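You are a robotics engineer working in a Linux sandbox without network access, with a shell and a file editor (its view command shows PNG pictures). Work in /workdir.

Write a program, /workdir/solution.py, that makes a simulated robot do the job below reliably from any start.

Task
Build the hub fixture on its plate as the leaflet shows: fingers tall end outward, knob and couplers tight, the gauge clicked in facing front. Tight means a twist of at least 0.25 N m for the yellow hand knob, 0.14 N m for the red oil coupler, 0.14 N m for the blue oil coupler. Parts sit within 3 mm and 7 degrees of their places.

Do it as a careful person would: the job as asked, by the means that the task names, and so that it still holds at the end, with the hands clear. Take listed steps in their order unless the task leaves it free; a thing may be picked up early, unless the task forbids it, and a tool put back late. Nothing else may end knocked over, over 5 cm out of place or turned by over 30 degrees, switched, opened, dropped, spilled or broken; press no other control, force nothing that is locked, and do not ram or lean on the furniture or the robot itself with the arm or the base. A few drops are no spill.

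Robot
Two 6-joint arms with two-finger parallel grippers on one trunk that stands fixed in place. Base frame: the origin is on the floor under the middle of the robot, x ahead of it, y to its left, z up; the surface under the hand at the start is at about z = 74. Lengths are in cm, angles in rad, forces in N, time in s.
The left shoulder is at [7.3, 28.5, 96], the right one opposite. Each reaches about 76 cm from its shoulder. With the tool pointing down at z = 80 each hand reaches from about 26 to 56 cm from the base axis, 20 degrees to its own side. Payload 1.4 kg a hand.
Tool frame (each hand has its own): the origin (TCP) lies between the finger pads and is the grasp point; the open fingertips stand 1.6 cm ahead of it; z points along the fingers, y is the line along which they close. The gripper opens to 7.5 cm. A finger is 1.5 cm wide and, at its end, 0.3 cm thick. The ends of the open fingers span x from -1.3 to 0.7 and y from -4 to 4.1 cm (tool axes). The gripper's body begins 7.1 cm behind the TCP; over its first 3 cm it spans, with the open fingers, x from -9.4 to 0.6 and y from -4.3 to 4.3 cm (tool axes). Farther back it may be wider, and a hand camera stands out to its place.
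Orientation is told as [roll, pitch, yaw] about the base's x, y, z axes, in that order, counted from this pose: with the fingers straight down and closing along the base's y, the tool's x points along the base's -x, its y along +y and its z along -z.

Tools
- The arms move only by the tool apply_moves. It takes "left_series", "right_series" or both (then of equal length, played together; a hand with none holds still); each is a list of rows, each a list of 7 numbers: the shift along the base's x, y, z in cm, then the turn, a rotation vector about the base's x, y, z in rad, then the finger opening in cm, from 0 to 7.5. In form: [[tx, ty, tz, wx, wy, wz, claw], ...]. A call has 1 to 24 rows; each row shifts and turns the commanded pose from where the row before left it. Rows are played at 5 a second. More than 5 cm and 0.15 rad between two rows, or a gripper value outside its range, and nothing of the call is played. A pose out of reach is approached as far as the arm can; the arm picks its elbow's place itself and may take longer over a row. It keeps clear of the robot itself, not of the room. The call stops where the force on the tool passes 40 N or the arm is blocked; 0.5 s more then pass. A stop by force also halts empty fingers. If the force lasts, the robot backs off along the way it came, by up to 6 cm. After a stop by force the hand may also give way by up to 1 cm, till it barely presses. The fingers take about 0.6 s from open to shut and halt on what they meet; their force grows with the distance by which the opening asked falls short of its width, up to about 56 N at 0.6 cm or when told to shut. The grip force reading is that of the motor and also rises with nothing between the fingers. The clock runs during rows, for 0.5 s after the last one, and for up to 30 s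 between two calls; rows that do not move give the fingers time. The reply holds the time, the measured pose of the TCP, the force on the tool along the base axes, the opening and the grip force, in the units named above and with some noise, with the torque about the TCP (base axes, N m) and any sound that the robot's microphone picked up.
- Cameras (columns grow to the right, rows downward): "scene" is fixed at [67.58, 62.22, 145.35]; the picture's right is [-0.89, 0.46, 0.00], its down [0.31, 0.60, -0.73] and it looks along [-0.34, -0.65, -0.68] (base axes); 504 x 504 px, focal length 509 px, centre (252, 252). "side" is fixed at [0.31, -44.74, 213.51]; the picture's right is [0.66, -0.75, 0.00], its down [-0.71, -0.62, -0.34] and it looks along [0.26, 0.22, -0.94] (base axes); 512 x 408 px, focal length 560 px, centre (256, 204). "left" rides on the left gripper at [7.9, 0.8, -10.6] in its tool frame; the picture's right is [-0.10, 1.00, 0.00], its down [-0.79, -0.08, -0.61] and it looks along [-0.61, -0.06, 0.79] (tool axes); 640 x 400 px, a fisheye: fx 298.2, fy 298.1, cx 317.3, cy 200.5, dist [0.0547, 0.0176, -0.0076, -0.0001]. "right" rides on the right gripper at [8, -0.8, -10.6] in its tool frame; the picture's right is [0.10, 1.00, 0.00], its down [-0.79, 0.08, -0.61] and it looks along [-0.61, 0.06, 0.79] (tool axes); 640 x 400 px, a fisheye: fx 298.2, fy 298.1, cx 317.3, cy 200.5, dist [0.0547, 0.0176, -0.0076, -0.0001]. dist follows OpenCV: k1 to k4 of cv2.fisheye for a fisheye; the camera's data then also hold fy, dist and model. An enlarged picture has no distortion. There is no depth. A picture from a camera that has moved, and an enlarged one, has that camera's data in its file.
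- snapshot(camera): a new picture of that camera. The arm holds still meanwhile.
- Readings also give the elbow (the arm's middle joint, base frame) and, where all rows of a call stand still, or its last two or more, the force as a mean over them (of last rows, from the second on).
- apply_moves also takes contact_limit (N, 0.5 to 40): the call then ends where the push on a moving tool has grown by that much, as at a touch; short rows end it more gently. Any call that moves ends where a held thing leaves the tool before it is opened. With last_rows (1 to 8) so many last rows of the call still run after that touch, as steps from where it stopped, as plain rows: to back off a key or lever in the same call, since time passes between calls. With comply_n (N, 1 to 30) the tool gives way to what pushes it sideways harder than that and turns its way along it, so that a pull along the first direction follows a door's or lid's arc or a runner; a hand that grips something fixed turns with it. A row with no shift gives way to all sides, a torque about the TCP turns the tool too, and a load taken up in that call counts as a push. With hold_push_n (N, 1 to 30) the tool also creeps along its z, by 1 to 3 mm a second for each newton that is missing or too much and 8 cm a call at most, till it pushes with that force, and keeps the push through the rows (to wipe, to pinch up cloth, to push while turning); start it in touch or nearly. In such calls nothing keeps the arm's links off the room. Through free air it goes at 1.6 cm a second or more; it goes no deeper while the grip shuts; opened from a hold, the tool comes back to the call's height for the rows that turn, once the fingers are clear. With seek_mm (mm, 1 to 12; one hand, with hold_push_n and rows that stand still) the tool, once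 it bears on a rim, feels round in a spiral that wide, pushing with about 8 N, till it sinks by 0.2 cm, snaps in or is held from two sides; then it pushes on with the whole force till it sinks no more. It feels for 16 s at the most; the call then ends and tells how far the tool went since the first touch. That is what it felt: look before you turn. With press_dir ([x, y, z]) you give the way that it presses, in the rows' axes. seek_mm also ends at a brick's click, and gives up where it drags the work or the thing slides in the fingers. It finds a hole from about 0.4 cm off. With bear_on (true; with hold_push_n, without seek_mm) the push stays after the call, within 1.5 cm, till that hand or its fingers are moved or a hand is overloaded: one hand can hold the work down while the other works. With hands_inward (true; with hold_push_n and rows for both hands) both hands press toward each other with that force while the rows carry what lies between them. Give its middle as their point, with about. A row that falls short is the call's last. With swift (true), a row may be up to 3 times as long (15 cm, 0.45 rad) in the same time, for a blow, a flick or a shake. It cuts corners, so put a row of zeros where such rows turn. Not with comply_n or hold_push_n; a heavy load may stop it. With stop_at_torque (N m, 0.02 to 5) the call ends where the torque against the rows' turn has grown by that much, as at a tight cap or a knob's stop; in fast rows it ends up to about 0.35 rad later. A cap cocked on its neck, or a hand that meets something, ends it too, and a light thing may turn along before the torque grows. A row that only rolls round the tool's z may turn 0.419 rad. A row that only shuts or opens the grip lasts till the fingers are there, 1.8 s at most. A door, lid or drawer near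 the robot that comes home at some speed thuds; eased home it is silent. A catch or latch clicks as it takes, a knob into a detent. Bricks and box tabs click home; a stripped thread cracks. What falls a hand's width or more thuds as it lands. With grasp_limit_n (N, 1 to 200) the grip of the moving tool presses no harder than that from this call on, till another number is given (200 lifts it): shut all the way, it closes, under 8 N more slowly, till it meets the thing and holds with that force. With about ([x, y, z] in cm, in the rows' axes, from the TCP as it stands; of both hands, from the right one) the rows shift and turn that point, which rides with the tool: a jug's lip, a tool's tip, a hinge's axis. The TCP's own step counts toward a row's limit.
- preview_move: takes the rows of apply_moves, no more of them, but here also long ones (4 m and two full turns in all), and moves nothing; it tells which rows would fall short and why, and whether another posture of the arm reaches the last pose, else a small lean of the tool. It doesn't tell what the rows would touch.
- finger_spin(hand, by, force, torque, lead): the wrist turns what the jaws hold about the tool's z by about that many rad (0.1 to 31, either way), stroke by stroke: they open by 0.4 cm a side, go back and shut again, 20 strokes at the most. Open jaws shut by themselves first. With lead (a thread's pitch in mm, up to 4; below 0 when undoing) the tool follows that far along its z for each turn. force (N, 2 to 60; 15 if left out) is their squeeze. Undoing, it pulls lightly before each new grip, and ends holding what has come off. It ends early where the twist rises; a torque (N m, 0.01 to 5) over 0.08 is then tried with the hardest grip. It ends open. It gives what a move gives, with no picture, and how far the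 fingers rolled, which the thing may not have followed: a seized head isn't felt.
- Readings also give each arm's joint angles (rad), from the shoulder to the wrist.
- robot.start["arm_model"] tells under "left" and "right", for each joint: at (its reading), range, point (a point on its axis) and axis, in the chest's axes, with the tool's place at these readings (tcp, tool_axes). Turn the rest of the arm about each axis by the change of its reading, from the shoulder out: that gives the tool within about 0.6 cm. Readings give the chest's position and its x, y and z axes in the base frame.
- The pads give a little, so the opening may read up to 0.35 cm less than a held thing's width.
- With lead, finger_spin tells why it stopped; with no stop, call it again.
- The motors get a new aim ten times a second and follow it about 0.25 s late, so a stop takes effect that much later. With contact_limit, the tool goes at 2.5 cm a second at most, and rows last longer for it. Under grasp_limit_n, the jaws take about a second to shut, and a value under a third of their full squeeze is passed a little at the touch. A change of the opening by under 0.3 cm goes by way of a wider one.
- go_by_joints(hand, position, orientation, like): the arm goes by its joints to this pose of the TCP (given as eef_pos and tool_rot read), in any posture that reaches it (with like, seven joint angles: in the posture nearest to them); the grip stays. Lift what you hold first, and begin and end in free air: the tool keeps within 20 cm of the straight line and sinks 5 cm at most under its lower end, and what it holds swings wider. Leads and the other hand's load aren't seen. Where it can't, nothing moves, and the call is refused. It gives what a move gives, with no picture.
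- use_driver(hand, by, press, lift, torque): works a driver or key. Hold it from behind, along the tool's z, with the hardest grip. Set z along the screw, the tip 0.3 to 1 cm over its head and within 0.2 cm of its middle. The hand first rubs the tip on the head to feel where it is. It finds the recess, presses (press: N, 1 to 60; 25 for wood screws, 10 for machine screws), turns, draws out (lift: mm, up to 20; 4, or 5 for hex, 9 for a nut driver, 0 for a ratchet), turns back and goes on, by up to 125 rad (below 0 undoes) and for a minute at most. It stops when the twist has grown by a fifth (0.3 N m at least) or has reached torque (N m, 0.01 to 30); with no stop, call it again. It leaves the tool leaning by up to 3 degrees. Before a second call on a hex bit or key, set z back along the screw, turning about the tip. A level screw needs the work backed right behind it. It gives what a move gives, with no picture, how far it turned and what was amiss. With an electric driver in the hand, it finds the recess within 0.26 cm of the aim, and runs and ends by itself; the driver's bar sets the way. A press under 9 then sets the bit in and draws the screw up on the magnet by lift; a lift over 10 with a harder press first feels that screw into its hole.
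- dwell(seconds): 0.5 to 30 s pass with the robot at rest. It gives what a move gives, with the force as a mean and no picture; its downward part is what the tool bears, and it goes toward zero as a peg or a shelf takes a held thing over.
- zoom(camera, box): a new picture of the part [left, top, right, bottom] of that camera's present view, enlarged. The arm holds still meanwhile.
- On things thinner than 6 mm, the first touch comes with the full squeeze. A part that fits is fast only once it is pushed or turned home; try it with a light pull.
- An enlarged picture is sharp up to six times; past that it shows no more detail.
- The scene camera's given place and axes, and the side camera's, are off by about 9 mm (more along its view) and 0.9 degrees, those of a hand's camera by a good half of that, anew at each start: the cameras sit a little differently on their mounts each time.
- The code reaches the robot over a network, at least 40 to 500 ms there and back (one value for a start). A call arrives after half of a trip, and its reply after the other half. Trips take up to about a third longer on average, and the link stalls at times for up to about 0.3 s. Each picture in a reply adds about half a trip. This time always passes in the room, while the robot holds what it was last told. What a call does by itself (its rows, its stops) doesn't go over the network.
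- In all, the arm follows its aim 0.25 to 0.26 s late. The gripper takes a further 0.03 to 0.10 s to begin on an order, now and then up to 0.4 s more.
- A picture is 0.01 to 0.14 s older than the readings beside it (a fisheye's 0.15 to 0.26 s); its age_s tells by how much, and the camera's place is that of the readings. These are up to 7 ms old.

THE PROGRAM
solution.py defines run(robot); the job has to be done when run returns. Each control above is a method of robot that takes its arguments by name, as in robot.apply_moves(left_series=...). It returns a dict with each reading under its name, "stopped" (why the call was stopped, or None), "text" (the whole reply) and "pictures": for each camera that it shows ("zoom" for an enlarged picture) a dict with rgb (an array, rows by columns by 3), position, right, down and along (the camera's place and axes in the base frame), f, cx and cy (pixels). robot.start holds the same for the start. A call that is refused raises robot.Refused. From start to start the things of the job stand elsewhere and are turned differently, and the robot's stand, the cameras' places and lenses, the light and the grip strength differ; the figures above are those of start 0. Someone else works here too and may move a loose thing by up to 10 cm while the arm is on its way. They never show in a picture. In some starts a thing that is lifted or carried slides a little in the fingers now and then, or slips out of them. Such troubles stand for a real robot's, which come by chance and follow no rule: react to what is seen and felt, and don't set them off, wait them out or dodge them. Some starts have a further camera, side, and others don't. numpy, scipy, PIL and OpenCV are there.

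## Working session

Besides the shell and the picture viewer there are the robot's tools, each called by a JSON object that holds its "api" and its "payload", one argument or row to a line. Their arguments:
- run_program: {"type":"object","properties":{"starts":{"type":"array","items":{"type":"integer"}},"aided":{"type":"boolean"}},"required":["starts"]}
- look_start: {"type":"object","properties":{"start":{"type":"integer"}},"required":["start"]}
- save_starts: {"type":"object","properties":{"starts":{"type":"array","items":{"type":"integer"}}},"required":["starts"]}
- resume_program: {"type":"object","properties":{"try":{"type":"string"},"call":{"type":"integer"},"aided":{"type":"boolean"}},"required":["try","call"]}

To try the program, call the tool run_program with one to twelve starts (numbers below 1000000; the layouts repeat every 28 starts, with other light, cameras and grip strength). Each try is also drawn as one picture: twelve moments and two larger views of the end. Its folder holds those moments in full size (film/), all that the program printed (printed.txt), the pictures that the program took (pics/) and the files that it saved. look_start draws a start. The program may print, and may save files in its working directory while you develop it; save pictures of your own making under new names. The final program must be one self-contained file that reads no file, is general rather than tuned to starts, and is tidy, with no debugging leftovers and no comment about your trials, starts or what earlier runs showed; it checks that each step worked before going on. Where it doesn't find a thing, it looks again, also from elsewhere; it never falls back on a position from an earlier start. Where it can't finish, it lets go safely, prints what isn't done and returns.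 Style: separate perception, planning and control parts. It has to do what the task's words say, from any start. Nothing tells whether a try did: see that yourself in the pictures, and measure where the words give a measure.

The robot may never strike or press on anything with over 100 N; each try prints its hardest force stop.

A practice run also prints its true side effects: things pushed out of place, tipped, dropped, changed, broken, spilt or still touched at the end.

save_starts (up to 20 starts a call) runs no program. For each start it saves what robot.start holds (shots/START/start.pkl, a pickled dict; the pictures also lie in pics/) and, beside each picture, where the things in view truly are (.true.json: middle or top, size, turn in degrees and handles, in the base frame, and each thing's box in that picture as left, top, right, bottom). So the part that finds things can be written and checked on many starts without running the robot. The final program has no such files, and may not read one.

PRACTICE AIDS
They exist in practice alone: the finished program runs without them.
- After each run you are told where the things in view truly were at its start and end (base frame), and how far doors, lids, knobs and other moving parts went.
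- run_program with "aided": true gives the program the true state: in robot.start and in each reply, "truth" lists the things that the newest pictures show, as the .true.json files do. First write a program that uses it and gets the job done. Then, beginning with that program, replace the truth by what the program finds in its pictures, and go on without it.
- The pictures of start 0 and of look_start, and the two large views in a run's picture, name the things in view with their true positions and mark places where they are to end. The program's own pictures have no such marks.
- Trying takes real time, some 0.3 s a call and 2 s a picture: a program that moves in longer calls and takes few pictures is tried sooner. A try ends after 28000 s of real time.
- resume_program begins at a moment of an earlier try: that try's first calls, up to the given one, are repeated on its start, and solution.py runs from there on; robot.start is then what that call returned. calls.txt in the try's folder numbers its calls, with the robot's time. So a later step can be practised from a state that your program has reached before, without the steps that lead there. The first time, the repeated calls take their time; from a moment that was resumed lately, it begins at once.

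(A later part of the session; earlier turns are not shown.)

```bash
cd /workdir; wc -l src/*.py dev/*.py; cat src/a_geometry.py src/b_models.py
```

```text
  229 src/a_geometry.py
  191 src/b_models.py
  134 src/c_linkage.py
  237 src/d_edges.py
   76 src/e_scene.py
  141 src/f_finding.py
   73 src/g_planning.py
  158 src/h_grasps.py
   95 src/i_arm.py
  136 src/k_job.py
   54 dev/base.py
   33 dev/e1.py
   29 dev/e2.py
   19 dev/e3.py
   15 dev/e4.py
   16 dev/e5.py
   75 dev/e6.py
   13 dev/e7.py
   40 dev/hooks.py
   26 dev/lib.py
   74 dev/multi.py
   11 dev/show.py
 1875 total
import collections
import functools
import itertools
import math

import cv2
import numpy as np
from scipy import ndimage
from scipy.spatial import ConvexHull
from scipy.spatial.transform import Rotation

# =============================================================================
# Geometry (lengths in cm, angles in rad, poses as 4 x 4 matrices)
# =============================================================================

UP = np.array([0.0, 0.0, 1.0])
DEG = math.pi / 180


def pose(position=(0, 0, 0), rotation=None):
    out = np.eye(4)
    out[:3, 3] = position
    if rotation is not None:
        out[:3, :3] = rotation
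    return out


def inverse(frame):
    return pose(-frame[:3, :3].T @ frame[:3, 3], frame[:3, :3].T)


def carry(frame, points):
    return np.asarray(points, float) @ frame[:3, :3].T + frame[:3, 3]


def turn(vector):
    return cv2.Rodrigues(np.asarray(vector, float).reshape(3, 1))[0]


def turn_vector(rotation):
    return Rotation.from_matrix(rotation).as_rotvec()


def about_x(angle):
    return turn((angle, 0, 0))


def about_y(angle):
    return turn((0, angle, 0))


def about_z(angle):
    return turn((0, 0, angle))


def upright(x, y, z, yaw=0.0):
    return pose((x, y, z), about_z(yaw))


def yaw_of(frame):
    return math.atan2(frame[1, 0] - frame[0, 1], frame[0, 0] + frame[1, 1])


def lean_of(frame):
    return math.acos(np.clip(frame[2, 2], -1, 1))


def wrap(angle, period=2 * math.pi):
    return (angle + period / 2) % period - period / 2


def unit(vector):
    return vector / np.maximum(np.linalg.norm(vector, axis=-1, keepdims=True), 1e-12)


def twist(step):
    return pose(step[:3], turn(step[3:]))


def twist_of(frame):
    return np.r_[frame[:3, 3], turn_vector(frame[:3, :3])]


def blend(first, second, share):
    swing = turn_vector(second[:3, :3] @ first[:3, :3].T)
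    return pose(first[:3, 3] + share * (second[:3, 3] - first[:3, 3]),
                turn(share * swing) @ first[:3, :3])


def turned(frame, rotation, pivot):
    return pose(pivot + rotation @ (frame[:3, 3] - pivot), rotation @ frame[:3, :3])


def shifted(frame, offset):
    return pose(frame[:3, 3] + offset, frame[:3, :3])


class Solid:
    """A convex body, given by its corners."""

    def __init__(self, corners):
        self.corners = np.asarray(corners, float)
        hull = ConvexHull(self.corners)
        planes = np.unique(hull.equations.round(5), axis=0)
        self.normals, self.offsets, self.facets = planes[:, :3], planes[:, 3], self.corners[hull.simplices]
        self.low, self.high = self.corners.min(axis=0), self.corners.max(axis=0)

    def skin(self, spacing):
        """Points all over the surface."""
        count = math.ceil(np.ptp(self.corners, axis=0).max() / spacing)
        shares = np.array([(a, b, count - a - b) for a in range(count + 1) for b in range(count + 1 - a)]) / count
        points = np.vstack([self.corners, (shares @ self.facets).reshape(-1, 3)])
        return points[np.unique(np.round(points / (0.8 * spacing)), axis=0, return_index=True)[1]]

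    def outline(self):
        """The corners and, on a large body, points between them."""
        size = (self.high - self.low).max()
        return self.corners if size < 5 else self.skin(size / 8)

    def distance(self, points):
        """A lower bound of the distance of each point, negative inside."""
        return (self.normals @ points.T + self.offsets[:, None]).max(axis=0)

    def hides(self, eye, points, margin):
        """Which points lie behind the body, grown by the margin, as seen from the eye."""
        height = (self.normals @ eye + self.offsets - margin)[:, None]
        slope = self.normals @ (points - eye).T
        if ((height > 0) & (height + slope > 0)).all(axis=1).any():
            return np.zeros(len(points), bool)
        with np.errstate(divide="ignore", invalid="ignore"):
            share = -height / slope
        enter = np.where(slope < 0, share, 0).max(axis=0)
        leave = np.where(slope >= 0, share, 1).min(axis=0)
        return np.maximum(enter, 0) < np.minimum(leave, 1)


class Shape:
    """The visible edges of a thing and the convex bodies that it is made of."""

    def __init__(self, spacing):
        self.spacing = spacing
        self.points, self.tangents = np.zeros((0, 3)), np.zeros((0, 3))
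        self.walls, self.solids = [], []

    def count(self, length):
        return max(2, round(length / self.spacing))

    def line(self, start, end):
        start, end = np.asarray(start, float), np.asarray(end, float)
        count = self.count(np.linalg.norm(end - start))
        shares = (np.arange(count)[:, None] + 1) / (count + 1)
        self.points = np.vstack([self.points, start + shares * (end - start)])
        self.tangents = np.vstack([self.tangents, np.tile(unit(end - start), (count, 1))])
        return self

    def loop(self, corners):
        for start, end in zip(corners, np.roll(corners, 1, axis=0)):
            self.line(start, end)
        return self

    def ring(self, radius, z, frame=np.eye(4)):
        angles = np.linspace(0, 2 * math.pi, max(14, self.count(6.3 * radius)), endpoint=False)
        cos, sin = np.cos(angles), np.sin(angles)
        self.points = np.vstack([self.points, carry(frame, np.c_[radius * cos, radius * sin, z + 0 * cos])])
        self.tangents = np.vstack([self.tangents, np.c_[-sin, cos, 0 * cos] @ frame[:3, :3].T])
        return self

    def prism(self, first, second):
        first, second = np.asarray(first, float), np.asarray(second, float)
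        self.loop(first).loop(second)
        for start, end in zip(first, second):
            self.line(start, end)
        self.solids.append(Solid(np.vstack([first, second])))
        return self

    def box(self, x0, x1, y0, y1, z0, z1):
        outline = [(x0, y0), (x1, y0), (x1, y1), (x0, y1)]
        return self.prism([(x, y, z0) for x, y in outline], [(x, y, z1) for x, y in outline])

    def lathe(self, *profile, frame=np.eye(4), rims=True):
        """A convex round body about the z axis of the frame, from (radius, z) pairs going upward."""
        angles = np.linspace(0, 2 * math.pi, 24, endpoint=False)
        self.solids.append(Solid(carry(frame, [(radius * math.cos(angle), radius * math.sin(angle), z)
                                               for radius, z in profile for angle in angles])))
        for (low_radius, low), (high_radius, high) in zip(profile, profile[1:]):
            if high - low > 0.3:
                count = self.count(high - low)
                shares = (np.arange(count) + 1) / (count + 1)
                self.walls.append((frame, low_radius + shares * (high_radius - low_radius),
                                   low + shares * (high - low), (high_radius - low_radius) / (high - low)))
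        for radius, z in profile if rims else ():
            self.ring(radius, z, frame)
        return self

    def edges(self, eye):
        """Points and directions of the edges and outlines, and which of them the eye sees."""
        points, tangents = [self.points], [self.tangents]
        for frame, radii, heights, taper in self.walls:
            x, y, z = carry(inverse(frame), eye)
            touch = (radii[0] + taper * (z - heights[0])) / max(math.hypot(x, y), 1e-6)
            for sign in (1, -1):
                angle = math.atan2(y, x) + sign * math.acos(min(1.0, max(-1.0, touch)))
                cos, sin = math.cos(angle), math.sin(angle)
                inward = 1.0 if abs(touch) < 1 else 0.5
                points.append(carry(frame, np.c_[inward * radii * cos, inward * radii * sin, heights]))
                tangents.append(np.tile(frame[:3, :3] @ unit(np.array([taper * cos, taper * sin, 1])), (len(radii), 1)))
        points, tangents = np.vstack(points), np.vstack(tangents)
        return points, tangents, ~self.hides(eye, points, -0.012)

    def hides(self, eye, points, margin):
        hidden = np.zeros(len(points), bool)
        for solid in self.solids:
            hidden |= solid.hides(eye, points, margin)
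        return hidden

    def room(self, points, wanted, enough):
        """The least distance that is left beyond what each point wants, or enough if that is less."""
        for solid in self.solids:
            near = np.maximum(solid.low - points, points - solid.high).max(axis=1) < wanted + enough
            if near.any():
                enough = min(enough, (solid.distance(points[near]) - wanted[near]).min())
        return enough

    def corners(self):
        return np.vstack([solid.corners for solid in self.solids])


# =============================================================================
# Models: the hand, the bench, the fixture and its parts
# =============================================================================

TABLE_Z = 74.0
OPEN = 7.5
PLATE_THICKNESS, MANIFOLD_HEIGHT, STUD_HEIGHT, RACK_HEIGHT = 2.0, 2.5, 9.4, 2.0
DISC_HEIGHT, BOSS_HEIGHT, POCKET_DEPTH, POCKET_MIDDLE = 1.6, 3.2, 0.65, 4.59
DOWEL_HOLES = [(2.105, -5.081), (-2.105, 5.081)]
PIN_HOLES = [(5.081, 2.105), (-5.081, -2.105)]
PORTS = {"red coupler": (-5.8, -14.5), "blue coupler": (0.0, -14.5), "gauge": (5.8, -14.5)}
RACK_SEATS = {"red coupler": 6.1, "blue coupler": 0.0, "gauge": -6.1}


def finger_outline(gap):
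    """The edges of both of the gripper's fingers that stand out in the hand's camera."""
    shape = Shape(0.17)
    for sign in (1, -1):
        tip, knee, root, inner_tip, heel, back = (np.array([x, sign * (y + gap / 2), z]) for x, y, z in (
            (0.532, 0.268, 1.642), (0.508, 0.78, -1.127), (0.573, 2.46, -5.267),
            (0.321, 0.015, 1.806), (-1.29, -0.021, 0.844), (-4.426, 0.18, -2.721)))
        for start, end in ((tip, knee), (knee, root), (inner_tip, heel), (heel, back), (tip, inner_tip)):
            shape.line(0.92 * start + 0.08 * end, 0.08 * start + 0.92 * end)
    return shape


@functools.lru_cache(maxsize=96)
def hand_shape(gap):
    """Fingers, gripper body and wrist in the tool frame."""
    shape = Shape(1.0)
    sections = [(1.8, 0.1, 0.5, 0.27), (0.84, -1.3, 0.55, 0.43), (-1.13, -3.05, 0.55, 0.8),
                (-2.72, -4.45, 0.57, 1.45), (-5.27, -8.0, 0.6, 2.46), (-7.1, -9.4, 0.6, 2.5)]
    for sign in (1, -1):
        loops = [[(back, sign * gap / 2, z), (front, sign * gap / 2, z), (front, sign * (gap / 2 + thick), z),
                  (back, sign * (gap / 2 + thick), z)] for z, back, front, thick in sections]
        for lower, upper in zip(loops, loops[1:]):
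            shape.prism(lower, upper)
    return shape.box(-9.4, 0.9, -5.0, 5.0, -10.1, -6.6).box(-8.6, -0.2, -4.2, 4.2, -20.0, -10.1)


@functools.lru_cache(maxsize=64)
def hand_skin(gap):
    """Points on the hand and its camera, and the room that each of them should keep."""
    camera = Shape(1.0).box(6.4, 10.8, -2.5, 2.5, -13.4, -9.4).box(-0.2, 8, -1.5, 1.5, -16.0, -11.8)
    points = np.vstack([solid.skin(0.35 if solid.corners[:, 2].min() > -3 else 1.0)
                        for solid in hand_shape(gap).solids + camera.solids])
    return points, np.interp(np.linalg.norm(points, axis=1), (2.5, 7, 14), (0.1, 0.3, 0.8))


def plate_shape():
    """The origin is the foot of the stud, x points away from the robot."""
    shape = Shape(0.4).box(-8.5, 8.5, -17, 9, -PLATE_THICKNESS, 0).box(-8, 8, -16.5, -12.5, 0, MANIFOLD_HEIGHT)
    shape.lathe((0.493, 0), (0.493, STUD_HEIGHT), rims=False).ring(0.395, STUD_HEIGHT)
    for x, y in DOWEL_HOLES:
        shape.ring(0.64, 0, upright(x, y, 0))
    for x, y in itertools.product((-7.3, 7.3), (-10, 7.8)):
        shape.ring(0.215, 0.125, upright(x, y, 0))
    for name, (x, y) in PORTS.items():
        for radius in (0.51,) if name == "gauge" else (0.52, 1.5, 1.82):
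            shape.ring(radius, MANIFOLD_HEIGHT, upright(x, y, 0))
    return shape


def rack_shape(half_width, half_length, height, screws, holes=()):
    shape = Shape(0.4).box(-half_width, half_width, -half_length, half_length, 0, height)
    for sign in (1, -1):
        shape.ring(0.215, height + 0.12, upright(0, sign * screws, 0))
        for y in holes:
            shape.ring(0.54, height, upright(0, sign * y, 0))
    return shape


def leaflet_shape(half_width):
    """The origin is the middle of its front edge."""
    return Shape(1.0).prism(*([(0, y, 0), (13.5, y, 26.5), (19, y, 0)] for y in (-half_width, half_width)))


def body_shape():
    shape = Shape(0.25).lathe((6.8, 0), (6.8, DISC_HEIGHT - 0.09), (6.71, DISC_HEIGHT))
    shape.lathe((2.4, DISC_HEIGHT), (2.4, BOSS_HEIGHT - 0.08), (2.32, BOSS_HEIGHT)).ring(1.54, BOSS_HEIGHT)
    for index in range(8):
        shape.loop(carry(upright(0, 0, DISC_HEIGHT, index * 45 * DEG),
                         [(2.98, -0.625, 0), (6.2, -0.625, 0), (6.2, 0.625, 0), (2.98, 0.625, 0)]))
    for x, y in DOWEL_HOLES:
        shape.ring(0.62, DISC_HEIGHT, upright(x, y, 0))
    for x, y in PIN_HOLES:
        shape.ring(0.56, DISC_HEIGHT, upright(x, y, 0))
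    return shape


def finger_shape():
    """The tall end lies toward +x."""
    side = [(-1.55, 0), (1.55, 0), (1.55, 3.4), (0.48, 3.4), (-1.55, 1.52)]
    return Shape(0.14).prism(*([(x, y, z) for x, z in side] for y in (-0.59, 0.59)))


def knob_shape():
    corners = [(radius * math.cos(angle), radius * math.sin(angle)) for lobe in range(8)
               for radius, angle in ((2.135, (45 * lobe - 7.6) * DEG), (2.135, (45 * lobe + 7.6) * DEG),
                                     (2.02, (45 * lobe + 22.5) * DEG))]
    shape = Shape(0.15).lathe((2.06, 0), (2.06, 1.45), rims=False).ring(0.55, 1.45)
    return shape.loop([(x, y, 0) for x, y in corners]).loop([(x, y, 1.45) for x, y in corners])


def coupler_shape():
    """The origin lies under the hexagon; the threaded stem hangs below it."""
    shape = Shape(0.13).lathe((1.19, 0.75), (1.19, 2.57), (1.09, 2.67)).lathe((0.58, 2.67), (0.58, 3.49))
    return shape.lathe((1.25, 0), (1.25, 0.75), rims=False).lathe((0.48, -1.2), (0.48, 0))


def gauge_shape():
    """The origin lies under the brass neck, the dial faces -x."""
    case = pose((0, 0, 4.1), about_y(math.pi / 2))
    shape = Shape(0.18).lathe((2.38, -1.05), (2.48, -0.95), (2.48, 0.9), (2.38, 1.0), frame=case)
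    shape.ring(2.19, -1.05, case).ring(0.21, -1.08, case)
    return shape.lathe((0.85, 0), (0.85, 1.8), rims=False).ring(0.85, 0).lathe((0.48, -1.2), (0.48, 0))


class Kind:
    """A sort of part: its shape, the turn about z after which it is the same again, and how it is held.

    The pads take it at x = grip, reach down to z = lowest, and find it so wide along y and along x.
    """

    def __init__(self, name, shape, colour, period, widths, lowest, force, grip=0.0, flips=False):
        self.name, self.shape, self.colour, self.period, self.flips = name, shape, colour, period, flips
        self.widths, self.lowest, self.force, self.grip = widths, lowest, force, grip
        corners = shape.corners
        self.radius, self.height = np.linalg.norm(corners[:, :2], axis=1).max(), corners[:, 2].max()
        self.middle = np.array([0, 0, self.height / 2])
        self.skin = np.vstack([solid.skin(0.8) for solid in shape.solids])

    def rests(self, standing):
        """Poses in which it can stand as it is to be fitted, or else rest otherwise, with its middle over the origin."""
        if standing:
            tips = [(np.eye(3), self.period)]
        elif self.period == FULL:
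            tips = [(about_x(90 * DEG), FULL), (about_x(-90 * DEG), FULL), (about_y(90 * DEG), FULL)]
        else:
            tips = [(about_y(90 * DEG), math.pi if self.flips else FULL)]
            tips += [] if self.flips else [(about_x(math.pi), self.period)]
        for tip, period in tips:
            lift = -(self.shape.corners @ tip.T)[:, 2].min()
            base = pose((*-(tip @ self.middle)[:2], lift), tip)
            for yaw in np.arange(0, max(period, 0.01), min(20 * DEG, 0.8 / self.radius)):
                yield upright(0, 0, 0, yaw) @ base


ROUND, FULL = 0.0, 2 * math.pi
DOWEL = Kind("dowel", Shape(0.1).lathe((0.48, 0), (0.6, 0.12), (0.6, 2.68), (0.48, 2.8)),
             "steel", ROUND, (1.2, 1.2), 1.35, 30, flips=True)
BODY = Kind("body", body_shape(), "steel", math.pi, (4.8, 4.8), 1.85, 200)
FINGER = Kind("finger", finger_shape(), "mauve", FULL, (1.18, 3.1), 1.1, 30, grip=0.4)
PIN = Kind("pin", Shape(0.12).lathe((0.4, 0), (0.48, 0.08), (0.48, 0.87))
           .lathe((0.6, 0.87), (0.695, 0.97), (0.695, 3.58), (0.575, 3.7)), "yellow", ROUND, (1.39, 1.39), 1.9, 30)
SPRING = Kind("spring", Shape(0.1).lathe((0.85, 0), (0.85, 2.2)).ring(0.555, 2.2),
              "red", ROUND, (1.7, 1.7), 1.15, 15, flips=True)
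COLLET = Kind("collet", Shape(0.16).lathe((1.49, 0), (1.49, 0.88)).lathe((2.3, 0.88), (2.3, 3.4)).ring(1.025, 3.4),
              "steel", ROUND, (4.6, 4.6), 1.7, 30)
CONE = Kind("cone", Shape(0.15).lathe((0.9, 0), (1.9, 1.0), (1.9, 2.05), (1.4, 2.4)).ring(0.59, 2.4),
            "black", ROUND, (3.8, 3.8), 0.7, 25)
KNOB = Kind("knob", knob_shape(), "yellow", 45 * DEG, (4.23, 4.23), 0.25, 30)
RED_COUPLER = Kind("red coupler", coupler_shape(), "red", ROUND, (2.38, 2.38), 1.0, 30)
BLUE_COUPLER = Kind("blue coupler", coupler_shape(), "blue", ROUND, (2.38, 2.38), 1.0, 30)
GAUGE = Kind("gauge", gauge_shape(), "steel", FULL, (4.96, 2.05), 3.1, 200)

PLATE = plate_shape()
RACK = rack_shape(1.6, 9.35, RACK_HEIGHT, 8.2)
SPARE_RACK = rack_shape(1.8, 9.55, 1.5, 8.75, (2.25, 6.75))
LEAFLET = leaflet_shape(20.7)
BEAM = Shape(5.0).box(-20, 17.3, -42.5, 42.5, 80.5, 85.3)
BENCH_PLAN = {"rack": (RACK, -14.85, -25.55), "spare rack": (SPARE_RACK, -15.55, 0.75),
              "leaflet": (leaflet_shape(38), 15, 0)}
TABLE_SPAN = np.array([(-23.4, -68.0), (45.5, 60.5)])


DOWEL_DEPTH, PIN_DEPTH, RECESS_FLOOR = 1.2, 0.87, 2.32
SEATS = {
    DOWEL: [pose((x, y, -DOWEL_DEPTH)) for x, y in DOWEL_HOLES],
    BODY: [pose()],
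    FINGER: [upright(0, 0, DISC_HEIGHT - POCKET_DEPTH, index * 45 * DEG) @ pose((POCKET_MIDDLE, 0, 0))
             for index in range(8)],
    PIN: [pose((x, y, DISC_HEIGHT - PIN_DEPTH)) for x, y in PIN_HOLES],
    SPRING: [pose((0, 0, RECESS_FLOOR))],
    COLLET: [pose((0, 0, RECESS_FLOOR))],
    CONE: [pose((0, 0, 5.6))],
    KNOB: [pose((0, 0, 8.0))],
    **{kind: [pose((*PORTS[kind.name], MANIFOLD_HEIGHT))] for kind in (RED_COUPLER, BLUE_COUPLER, GAUGE)}}
COUNTS = {kind: len(seats) for kind, seats in SEATS.items()}
```

```bash
cd /workdir; cat src/c_linkage.py src/d_edges.py
```

```text
# =============================================================================
# The arm's linkage, and what its readings leave out
# =============================================================================

TOOL_DOWN = np.diag([-1.0, 1.0, -1.0])
UPPER_ARM, FOREARM, FOREARM_BEND = 26.4, math.hypot(24.5, 6), math.atan2(6, 24.5)
WRIST_LINK, WRIST_TO_TCP = 7.42, np.array([4.4, 0.0, 16.61])
JOINT_LOW = np.array([-2.0, -1.53, FOREARM_BEND + 0.25, -1.535, 0.04, -2.059])
JOINT_HIGH = np.array([2.2, 2.05, 2.9, 1.535, 3.10, 2.059])
JOINT_MIDDLE = np.array([0.5, 0.4, 1.5, 1.0, 1.57, 0.0])

OFFSETS, GAINS, PLAY, FOOT, MOUNT = slice(0, 6), slice(6, 12), slice(12, 14), slice(14, 20), slice(20, 26)
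ERROR_SPREAD = np.r_[0.025, 0.015, 0.015, 0.06, 0.04, 0.05, [0.008] * 6, 0.003, 0.003,
                     0.3, 0.3, 0.8, 0.007, 0.012, 0.001, 0.5, 0.5, 0.7, [0.008] * 3]
UNEXPLAINED = np.array([0.05] * 3 + [0.002] * 3)


class Linkage:
    """Maps joint readings to the pose that the robot tells, and to the pose that the tool truly has."""

    def __init__(self, side, told_mount):
        self.mirror = 1.0 if side == "right" else -1.0
        self.shoulder = np.array([6.0, -30.0 * self.mirror, 96.0])
        self.told_mount = told_mount
        self.mount_information, self.mount_seen = np.zeros((6, 6)), np.zeros(6)
        self.adopt(np.zeros(len(ERROR_SPREAD)))

    def adopt(self, errors):
        self.errors = errors
        self.mount = self.told_mount @ twist(errors[MOUNT])
        self.foot = pose(self.shoulder) @ twist(errors[FOOT]) @ pose(-self.shoulder)
        self.unfoot = inverse(self.foot)

    def told_pose(self, joints):
        upper, fore, link = joints[1], joints[1] + joints[2] - FOREARM_BEND, joints[1:4].sum()
        out = 2 + UPPER_ARM * math.sin(upper) + FOREARM * math.sin(fore) + WRIST_LINK * math.sin(link)
        up = UPPER_ARM * math.cos(upper) + FOREARM * math.cos(fore) + WRIST_LINK * math.cos(link)
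        heading = about_z(self.mirror * joints[0])
        rotation = (heading @ about_y(link - math.pi) @ about_x(self.mirror * (math.pi / 2 - joints[4]))
                    @ about_z(-self.mirror * joints[5]) @ TOOL_DOWN)
        return pose(self.shoulder + heading @ (out, 0, up) + rotation @ WRIST_TO_TCP, rotation)

    def told_joints(self, tool):
        """The joints for a told pose; an arm that is too short comes out stretched."""
        x, y, z = tool[:3, 3] - tool[:3, :3] @ WRIST_TO_TCP - self.shoulder
        heading = math.atan2(y, x)
        wrist = about_z(-heading) @ tool[:3, :3] @ TOOL_DOWN
        pitch, roll = math.atan2(wrist[0, 2], wrist[2, 2]), math.asin(min(1, max(-1, -wrist[1, 2])))
        out, up = math.hypot(x, y) - 2 + WRIST_LINK * math.sin(pitch), z + WRIST_LINK * math.cos(pitch)
        fold = (out * out + up * up - UPPER_ARM ** 2 - FOREARM ** 2) / (2 * UPPER_ARM * FOREARM)
        fold = math.acos(min(1, max(-1, fold)))
        upper = math.atan2(out, up) - math.atan2(FOREARM * math.sin(fold), UPPER_ARM + FOREARM * math.cos(fold))
        elbow = fold + FOREARM_BEND
        return np.array([self.mirror * heading, upper, elbow, pitch + math.pi - upper - elbow,
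                         math.pi / 2 - self.mirror * roll, -self.mirror * math.atan2(wrist[1, 0], wrist[1, 1])])

    def limbs(self, joints):
        """Middles of balls of about 5 cm radius that hold the forearm and the wrist."""
        angles = np.array([joints[1], joints[1] + joints[2] - FOREARM_BEND, joints[1:4].sum()])
        axes = np.c_[np.sin(angles), 0 * angles, np.cos(angles)]
        elbow, fore, wrist = np.cumsum(axes * [[UPPER_ARM], [FOREARM], [WRIST_LINK]], axis=0) + (2, 0, 0)
        motor = wrist + 5 * np.array([-axes[2, 2], 0, axes[2, 0]])
        return self.shoulder + np.vstack([np.linspace(elbow, fore, 4), wrist, motor]) @ about_z(
            self.mirror * joints[0]).T

    def _slack(self, joints):
        """How far each joint truly stands from its reading; the wrist's play follows the hand's weight."""
        pitch, roll = joints[1:4].sum() - math.pi, joints[4] - math.pi / 2
        loads = np.array([math.sin(pitch), math.sin(roll) * math.cos(pitch)])
        slack = self.errors[OFFSETS] + self.errors[GAINS] * (joints - JOINT_MIDDLE)
        slack[3:5] += self.errors[PLAY] * np.tanh(loads / 0.05)
        return slack

    def tool(self, joints):
        return self.foot @ self.told_pose(joints + self._slack(joints))

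    def camera(self, joints):
        return self.tool(joints) @ self.mount

    def joints(self, tool):
        """The readings at which the tool truly has this pose."""
        true = self.told_joints(self.unfoot @ tool)
        return true - self._slack(true - self._slack(true - self.errors[OFFSETS]))


def joint_margin(joints):
    return min((joints - JOINT_LOW).min(), (JOINT_HIGH - joints).min())


class Sighting:
    """The plate's pose in a hand camera's frame, with the joint readings at that moment."""

    def __init__(self, linkage, joints, local, information):
        self.linkage, self.joints, self.local = linkage, joints, local
        doubt = np.linalg.inv(information + 1e-3 * np.eye(6)) + np.diag(UNEXPLAINED ** 2)
        self.weight = np.linalg.cholesky(np.linalg.inv(doubt)).T

    def miss(self, plate):
        return self.weight @ twist_of(inverse(self.linkage.camera(self.joints) @ self.local) @ plate)


def calibrate(linkages, sightings, plate, rounds=3):
    """Adjust the linkages' errors and the plate's place until all sightings agree; gives the plate."""
    size, nudge = len(ERROR_SPREAD), 1e-5
    for _ in range(rounds):
        normal, pull = 1e-3 * np.eye(len(linkages) * size + 3), np.zeros(len(linkages) * size + 3)
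        for index, linkage in enumerate(linkages):
            own, errors = np.arange(index * size, (index + 1) * size), linkage.errors
            normal[own, own] += ERROR_SPREAD ** -2
            pull[own] -= errors / ERROR_SPREAD ** 2
            normal[np.ix_(own[MOUNT], own[MOUNT])] += linkage.mount_information
            pull[own[MOUNT]] += linkage.mount_information @ (linkage.mount_seen - errors[MOUNT])
            seen = [sighting for sighting in sightings if sighting.linkage is linkage]
            if not seen:
                continue
            misses = np.array([sighting.miss(plate) for sighting in seen])
            columns = []
            for step in nudge * np.eye(size + 3):
                linkage.adopt(errors + step[:size])
                moved = plate @ upright(step[-3], step[-2], 0, step[-1])
                columns.append((np.array([sighting.miss(moved) for sighting in seen]) - misses).ravel() / nudge)
            linkage.adopt(errors)
            squares = (misses ** 2).sum(axis=1)
            weights = np.repeat(1 / (1 + squares / max(12, 2 * np.median(squares))), 6)
            slopes, used = np.array(columns), np.r_[own, -3, -2, -1]
            normal[np.ix_(used, used)] += (slopes * weights) @ slopes.T
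            pull[used] -= (slopes * weights) @ misses.ravel()
        step = np.linalg.solve(normal, pull)
        for index, linkage in enumerate(linkages):
            linkage.adopt(linkage.errors + step[index * size:(index + 1) * size])
        plate = plate @ upright(step[-3], step[-2], 0, step[-1])
    return plate


# =============================================================================
# Perception: pictures and the fitting of shapes to their edges
# =============================================================================

class View:
    """One picture with its lens and the camera's pose in the room."""

    def __init__(self, picture, frame=None):
        self.rgb = np.ascontiguousarray(picture["rgb"])
        self.height, self.width = self.rgb.shape[:2]
        self.focal = np.array([picture["f"], picture.get("fy", picture["f"])])
        self.centre = np.array([picture["cx"], picture["cy"]]) - 0.5
        self.distortion = picture.get("dist")
        self.given = pose(picture["position"], Rotation.from_matrix(np.column_stack(
            [picture["right"], picture["down"], picture["along"]])).as_matrix())
        self.frame = self.given if frame is None else frame
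        self.linkage, self.joints, self.gap, self.screens, self.table_hues = None, None, OPEN, [], None
        self.forget()

    def forget(self):
        """Drop what can be worked out from the picture again."""
        self._tone, self._hues, self._grains = None, None, {}

    @property
    def tone(self):
        if self._tone is None:
            self._tone = cv2.GaussianBlur(np.log(self.rgb.astype(np.float32) + 24), (0, 0), 0.8)
        return self._tone

    @property
    def hues(self):
        """Green over red, blue over green, and brightness, each as a logarithm."""
        if self._hues is None:
            red, green, blue = cv2.split(cv2.GaussianBlur(np.log(self.rgb.astype(np.float32) + 4), (0, 0), 0.8))
            self._hues = np.stack([green - red, blue - green, green])
        return self._hues

    def paint(self, colour):
        """How surely each pixel has this colour, judged against the light that the teal table shows."""
        green, blue, bright = self.hues + (np.float32((0.42, 0.04, 0)) - self.table_hues)[:, None, None]
        margins = {
            "table": lambda: [(0.14 - np.abs(green - 0.42)) / 0.06, (0.1 - np.abs(blue - 0.04)) / 0.04],
            "steel": lambda: [(0.29 - green) / 0.14, (green + 0.04) / 0.04, (blue + 0.02) / 0.04, (bright + 1.2) / 0.3],
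            "mauve": lambda: [(0.28 - green) / 0.12, (green + 0.4) / 0.1, (blue - 0.065) / 0.03],
            "pink": lambda: [(-0.02 - green) / 0.04, (green + 0.3) / 0.1, (blue - 0.07) / 0.03],
            "black": lambda: [(0.3 - green) / 0.1, (green + 0.3) / 0.1, (0.1 - blue) / 0.04, (-0.7 - bright) / 0.3],
            "yellow": lambda: [(-0.3 - blue) / 0.15, (green + 0.7) / 0.1],
            "red": lambda: [(-0.4 - green) / 0.2, (blue + 0.3) / 0.1],
            "blue": lambda: [(green - 0.6) / 0.2, (blue - 0.25) / 0.1]}[colour]()
        return np.clip(0.5 + functools.reduce(np.minimum, margins), 0, 1)

    def cover(self, things, margin):
        """A mask of the hand and of these shapes in their frames, grown by so many pixels."""
        mask, to_camera = np.zeros((self.height, self.width), np.uint8), inverse(self.frame)
        for shape, frame in self.screens + [(shape, to_camera @ frame) for shape, frame in things]:
            for solid in shape.solids:
                points = carry(frame, solid.outline)
                points = points[points[:, 2] > 0.15 * np.linalg.norm(points, axis=1)]
                if len(points) > 2:
                    cv2.fillConvexPoly(mask, cv2.convexHull(self.pixels(points).round().astype(np.int32)), 1)
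        return cv2.dilate(mask, cv2.getStructuringElement(cv2.MORPH_ELLIPSE, (2 * margin + 1,) * 2)) > 0

    def scale_at(self, point):
        """Pixels per centimetre."""
        return self.focal[0] / np.linalg.norm(point - self.frame[:3, 3])

    def locate(self):
        """Take a hand camera's pose, and the hand's place in its picture, from the arm's calibration."""
        self.frame = self.linkage.camera(self.joints)
        self.screens = [(hand_shape(round(self.gap, 1)), inverse(self.linkage.mount))]

    def _bend(self, angle):
        k, square = self.distortion, angle * angle
        return angle * (1 + square * (k[0] + square * (k[1] + square * (k[2] + square * k[3]))))

    def pixels(self, points):
        """Where points given in the camera's own frame appear."""
        flat = points[..., :2]
        if self.distortion is None:
            return flat / np.maximum(points[..., 2:], 1e-3) * self.focal + self.centre
        radius = np.maximum(np.linalg.norm(flat, axis=-1, keepdims=True), 1e-9)
        angle = np.minimum(np.arctan2(radius, points[..., 2:]), 1.4)
        return flat / radius * self._bend(angle) * self.focal + self.centre

    def project(self, points):
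        return self.pixels(carry(inverse(self.frame), points))

    def rays(self, pixels):
        flat = (np.asarray(pixels, float) - self.centre) / self.focal
        if self.distortion is None:
            local = unit(np.concatenate([flat, np.ones_like(flat[..., :1])], axis=-1))
        else:
            radius = np.maximum(np.linalg.norm(flat, axis=-1, keepdims=True), 1e-9)
            angles = np.linspace(0, 1.4, 300)
            angle = np.interp(radius, self._bend(angles), angles)
            local = np.concatenate([flat / radius * np.sin(angle), np.cos(angle)], axis=-1)
        return local @ self.frame[:3, :3].T

    def on_level(self, pixels, z):
        """The points at height z that the pixels show."""
        rays, eye = self.rays(pixels), self.frame[:3, 3]
        return eye + rays * (z - eye[2]) / np.minimum(rays[..., 2:], -0.02)

    def inside(self, pixels, border=3):
        within = ((pixels >= border) & (pixels < np.array([self.width, self.height]) - border)).all(axis=-1)
        if self.distortion is not None:
            within &= np.linalg.norm((pixels - self.centre) / self.focal, axis=-1) < 1.15
        return within

    def screened(self, points, others=(), margin=0.12):
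        """Which points (camera frame) lie behind the hand or behind the other things."""
        hidden = np.zeros(len(points), bool)
        to_camera = inverse(self.frame)
        for shape, frame in self.screens + [(shape, to_camera @ frame) for shape, frame in others]:
            back = inverse(frame)
            hidden |= shape.hides(back[:3, 3], carry(back, points), margin)
        return hidden

    @staticmethod
    def sample(image, pixels):
        pixels = pixels.astype(np.float32)
        return cv2.remap(image, pixels[..., 0], pixels[..., 1], cv2.INTER_LINEAR,
                         borderMode=cv2.BORDER_REPLICATE)

    def grain(self, shrink):
        """Strength and doubled direction of the edges in the picture made smaller by this factor."""
        if shrink not in self._grains:
            small = cv2.resize(self.tone, None, fx=1 / shrink, fy=1 / shrink, interpolation=cv2.INTER_AREA)
            small = cv2.GaussianBlur(small, (0, 0), 0.7)
            x, y = (cv2.Sobel(small, cv2.CV_32F, *order, scale=0.125) for order in ((1, 0), (0, 1)))
            self._grains[shrink] = cv2.merge([sum(cv2.split(x * x - y * y)), sum(cv2.split(2 * x * y))])
        return self._grains[shrink]

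    def crossings(self, pixels, normals, reach, keep=4):
        """Offsets and strengths of the clearest edges that cross each normal."""
        steps = np.arange(-reach - 2, reach + 3.0)
        sideways = normals[:, ::-1] * (1, -1)
        line = pixels[:, None] + steps[None, :, None] * normals[:, None]
        profile = sum(self.sample(self.tone, line + side * sideways[:, None]) for side in (-2, -1, 0, 1, 2)) / 5
        change = np.linalg.norm(profile[:, 2:] - profile[:, :-2], axis=2)
        before, middle, after = change[:, :-2], change[:, 1:-1], change[:, 2:]
        peak = (middle >= before) & (middle > after) & (middle > 0.035)
        offsets = steps[2:-2] + 0.5 * (before - after) / np.minimum(before + after - 2 * middle, -1e-6)
        strengths = np.where(peak, middle, 0)
        best = np.argsort(-strengths, axis=1)[:, :keep]
        return np.take_along_axis(offsets, best, 1), np.take_along_axis(strengths, best, 1)


def seen_edges(view, shape, local, others=()):
    """The visible edge points of a shape that has the pose local in the camera's frame."""
    points, tangents, seen = shape.edges(inverse(local)[:3, 3])
    placed = carry(local, points)
    pixels = view.pixels(placed)
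    along = view.pixels(carry(local, points + 0.01 * tangents)) - pixels
    seen &= view.inside(pixels) & (placed[:, 2] > 1)
    seen[seen] = ~view.screened(placed[seen], others)
    return points[seen], pixels[seen], unit(along[seen])[:, ::-1] * (1, -1), seen


def edge_slopes(view, local, points, normals):
    """Pixels of the points, and how they move along the normals with a twist of the shape."""
    pixels = view.pixels(carry(local, points))
    placed = carry(local, points)
    slide = np.stack([((view.pixels(placed + 0.01 * axis) - pixels) * normals).sum(axis=1) / 0.01
                      for axis in local[:3, :3].T], axis=1)
    return pixels, np.hstack([slide, np.cross(points, slide)])


class Fit:
    """A fitted pose in the room, the share of edges that bear it out, and its information matrix."""

    def __init__(self, frame, support=0.0, count=0, information=None):
        self.frame, self.support, self.count, self.information = frame, support, count, information


def fit_shape(view, shape, guess, spread, reaches=(8, 4, 3), others=(), prior=None):
    """Move a shape onto the picture's edges; spread tells how far each twist axis may stray from the prior."""
    local = inverse(view.frame) @ guess
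    anchor = inverse(view.frame) @ (guess if prior is None else prior)
    stiffness = np.diag(np.asarray(spread, float) ** -2) if np.ndim(spread) == 1 else spread
    for reach in reaches:
        points, origin, normals, _ = seen_edges(view, shape, local, others)
        if len(points) < 8:
            return Fit(guess)
        offsets, strengths = view.crossings(origin, normals, reach)
        clarity = strengths / (strengths + 0.12)
        for width in (0.6 * reach, 0.45 * reach, 0.3 * reach, 0.3 * reach):
            width = max(width, 0.7)
            pixels, slopes = edge_slopes(view, local, points, normals)
            misses = offsets - ((pixels - origin) * normals).sum(axis=1)[:, None]
            votes = clarity * np.exp(-0.5 * (misses / width) ** 2)
            best = votes.argmax(axis=1)[:, None]
            miss, vote = np.take_along_axis(misses, best, 1)[:, 0], np.take_along_axis(votes, best, 1)[:, 0]
            weights = vote / (2.0 * width) ** 2
            information = slopes.T @ (slopes * weights[:, None])
            pull = slopes.T @ (weights * miss) - stiffness @ twist_of(inverse(anchor) @ local)
            local = local @ twist(np.linalg.solve(information + stiffness, pull))
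    return Fit(view.frame @ local, float(np.mean((np.abs(miss) < 1.2) & (vote > 0))), len(points), information)


def filling(view, paint, shape, frame, shifts=np.zeros((1, 2))):
    """For each shift in pixels, how much more paint lies inside the shape's outline than just around it."""
    hull = cv2.convexHull(view.project(carry(frame, shape.corners)).astype(np.float32))[:, 0]
    hull = np.vstack([hull, hull[:1]])
    lengths = np.r_[0, np.cumsum(np.linalg.norm(np.diff(hull, axis=0), axis=1))]
    rim = np.stack([np.interp(np.linspace(0, lengths[-1], 24, endpoint=False), lengths, axis) for axis in hull.T], 1)
    middle = rim.mean(axis=0)
    inner = np.vstack([middle + share * (rim[::step] - middle) for share, step in ((0.8, 1), (0.5, 2), (0.2, 6))])
    outer = rim + unit(rim - middle) * max(2.5, 0.2 * view.scale_at(frame[:3, 3]))
    inside, around = (view.sample(paint, points + shifts[:, None]).mean(axis=1) for points in (inner, outer))
    return inside - around


def slide_shape(view, shape, guess, radius, others=(), level=True, paint=None):
    """Shift a shape, level or across the line of sight, by up to radius to where it suits the picture best."""
    points, pixels, normals, _ = seen_edges(view, shape, inverse(view.frame) @ guess, others)
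    if len(points) < 8:
        return guess, 0.0
    keep = np.linspace(0, len(points) - 1, min(len(points), 130)).astype(int)
    middle = carry(guess, points.mean(axis=0))
    reach = radius * view.scale_at(middle)
    shrink = int(max(1, round(reach / 14)))
    steps = np.arange(-round(reach / shrink), round(reach / shrink) + 1)
    shifts = np.stack(np.meshgrid(steps, steps), axis=-1).reshape(-1, 2)
    shifts = shifts[np.linalg.norm(shifts, axis=1) <= steps[-1] + 0.5]
    grain = view.sample(view.grain(shrink), (pixels[keep] + 0.5) / shrink - 0.5 + shifts[:, None])
    x, y = normals[keep].T.astype(np.float32)
    across = np.sqrt(np.maximum(grain[..., 0] * (x * x - y * y) + grain[..., 1] * (2 * x * y), 0))
    scores = (across / (across + 0.04)).mean(axis=1)
    if paint is not None:
        scores = scores + 0.6 * filling(view, paint, shape, guess, shrink * shifts)
    target = view.project(middle) + shrink * shifts[scores.argmax()]
    eye = view.frame[:3, 3]
    moved = view.on_level(target, middle[2]) if level else eye + np.linalg.norm(middle - eye) * view.rays(target)
    return shifted(guess, moved - middle), float(scores.max())
```

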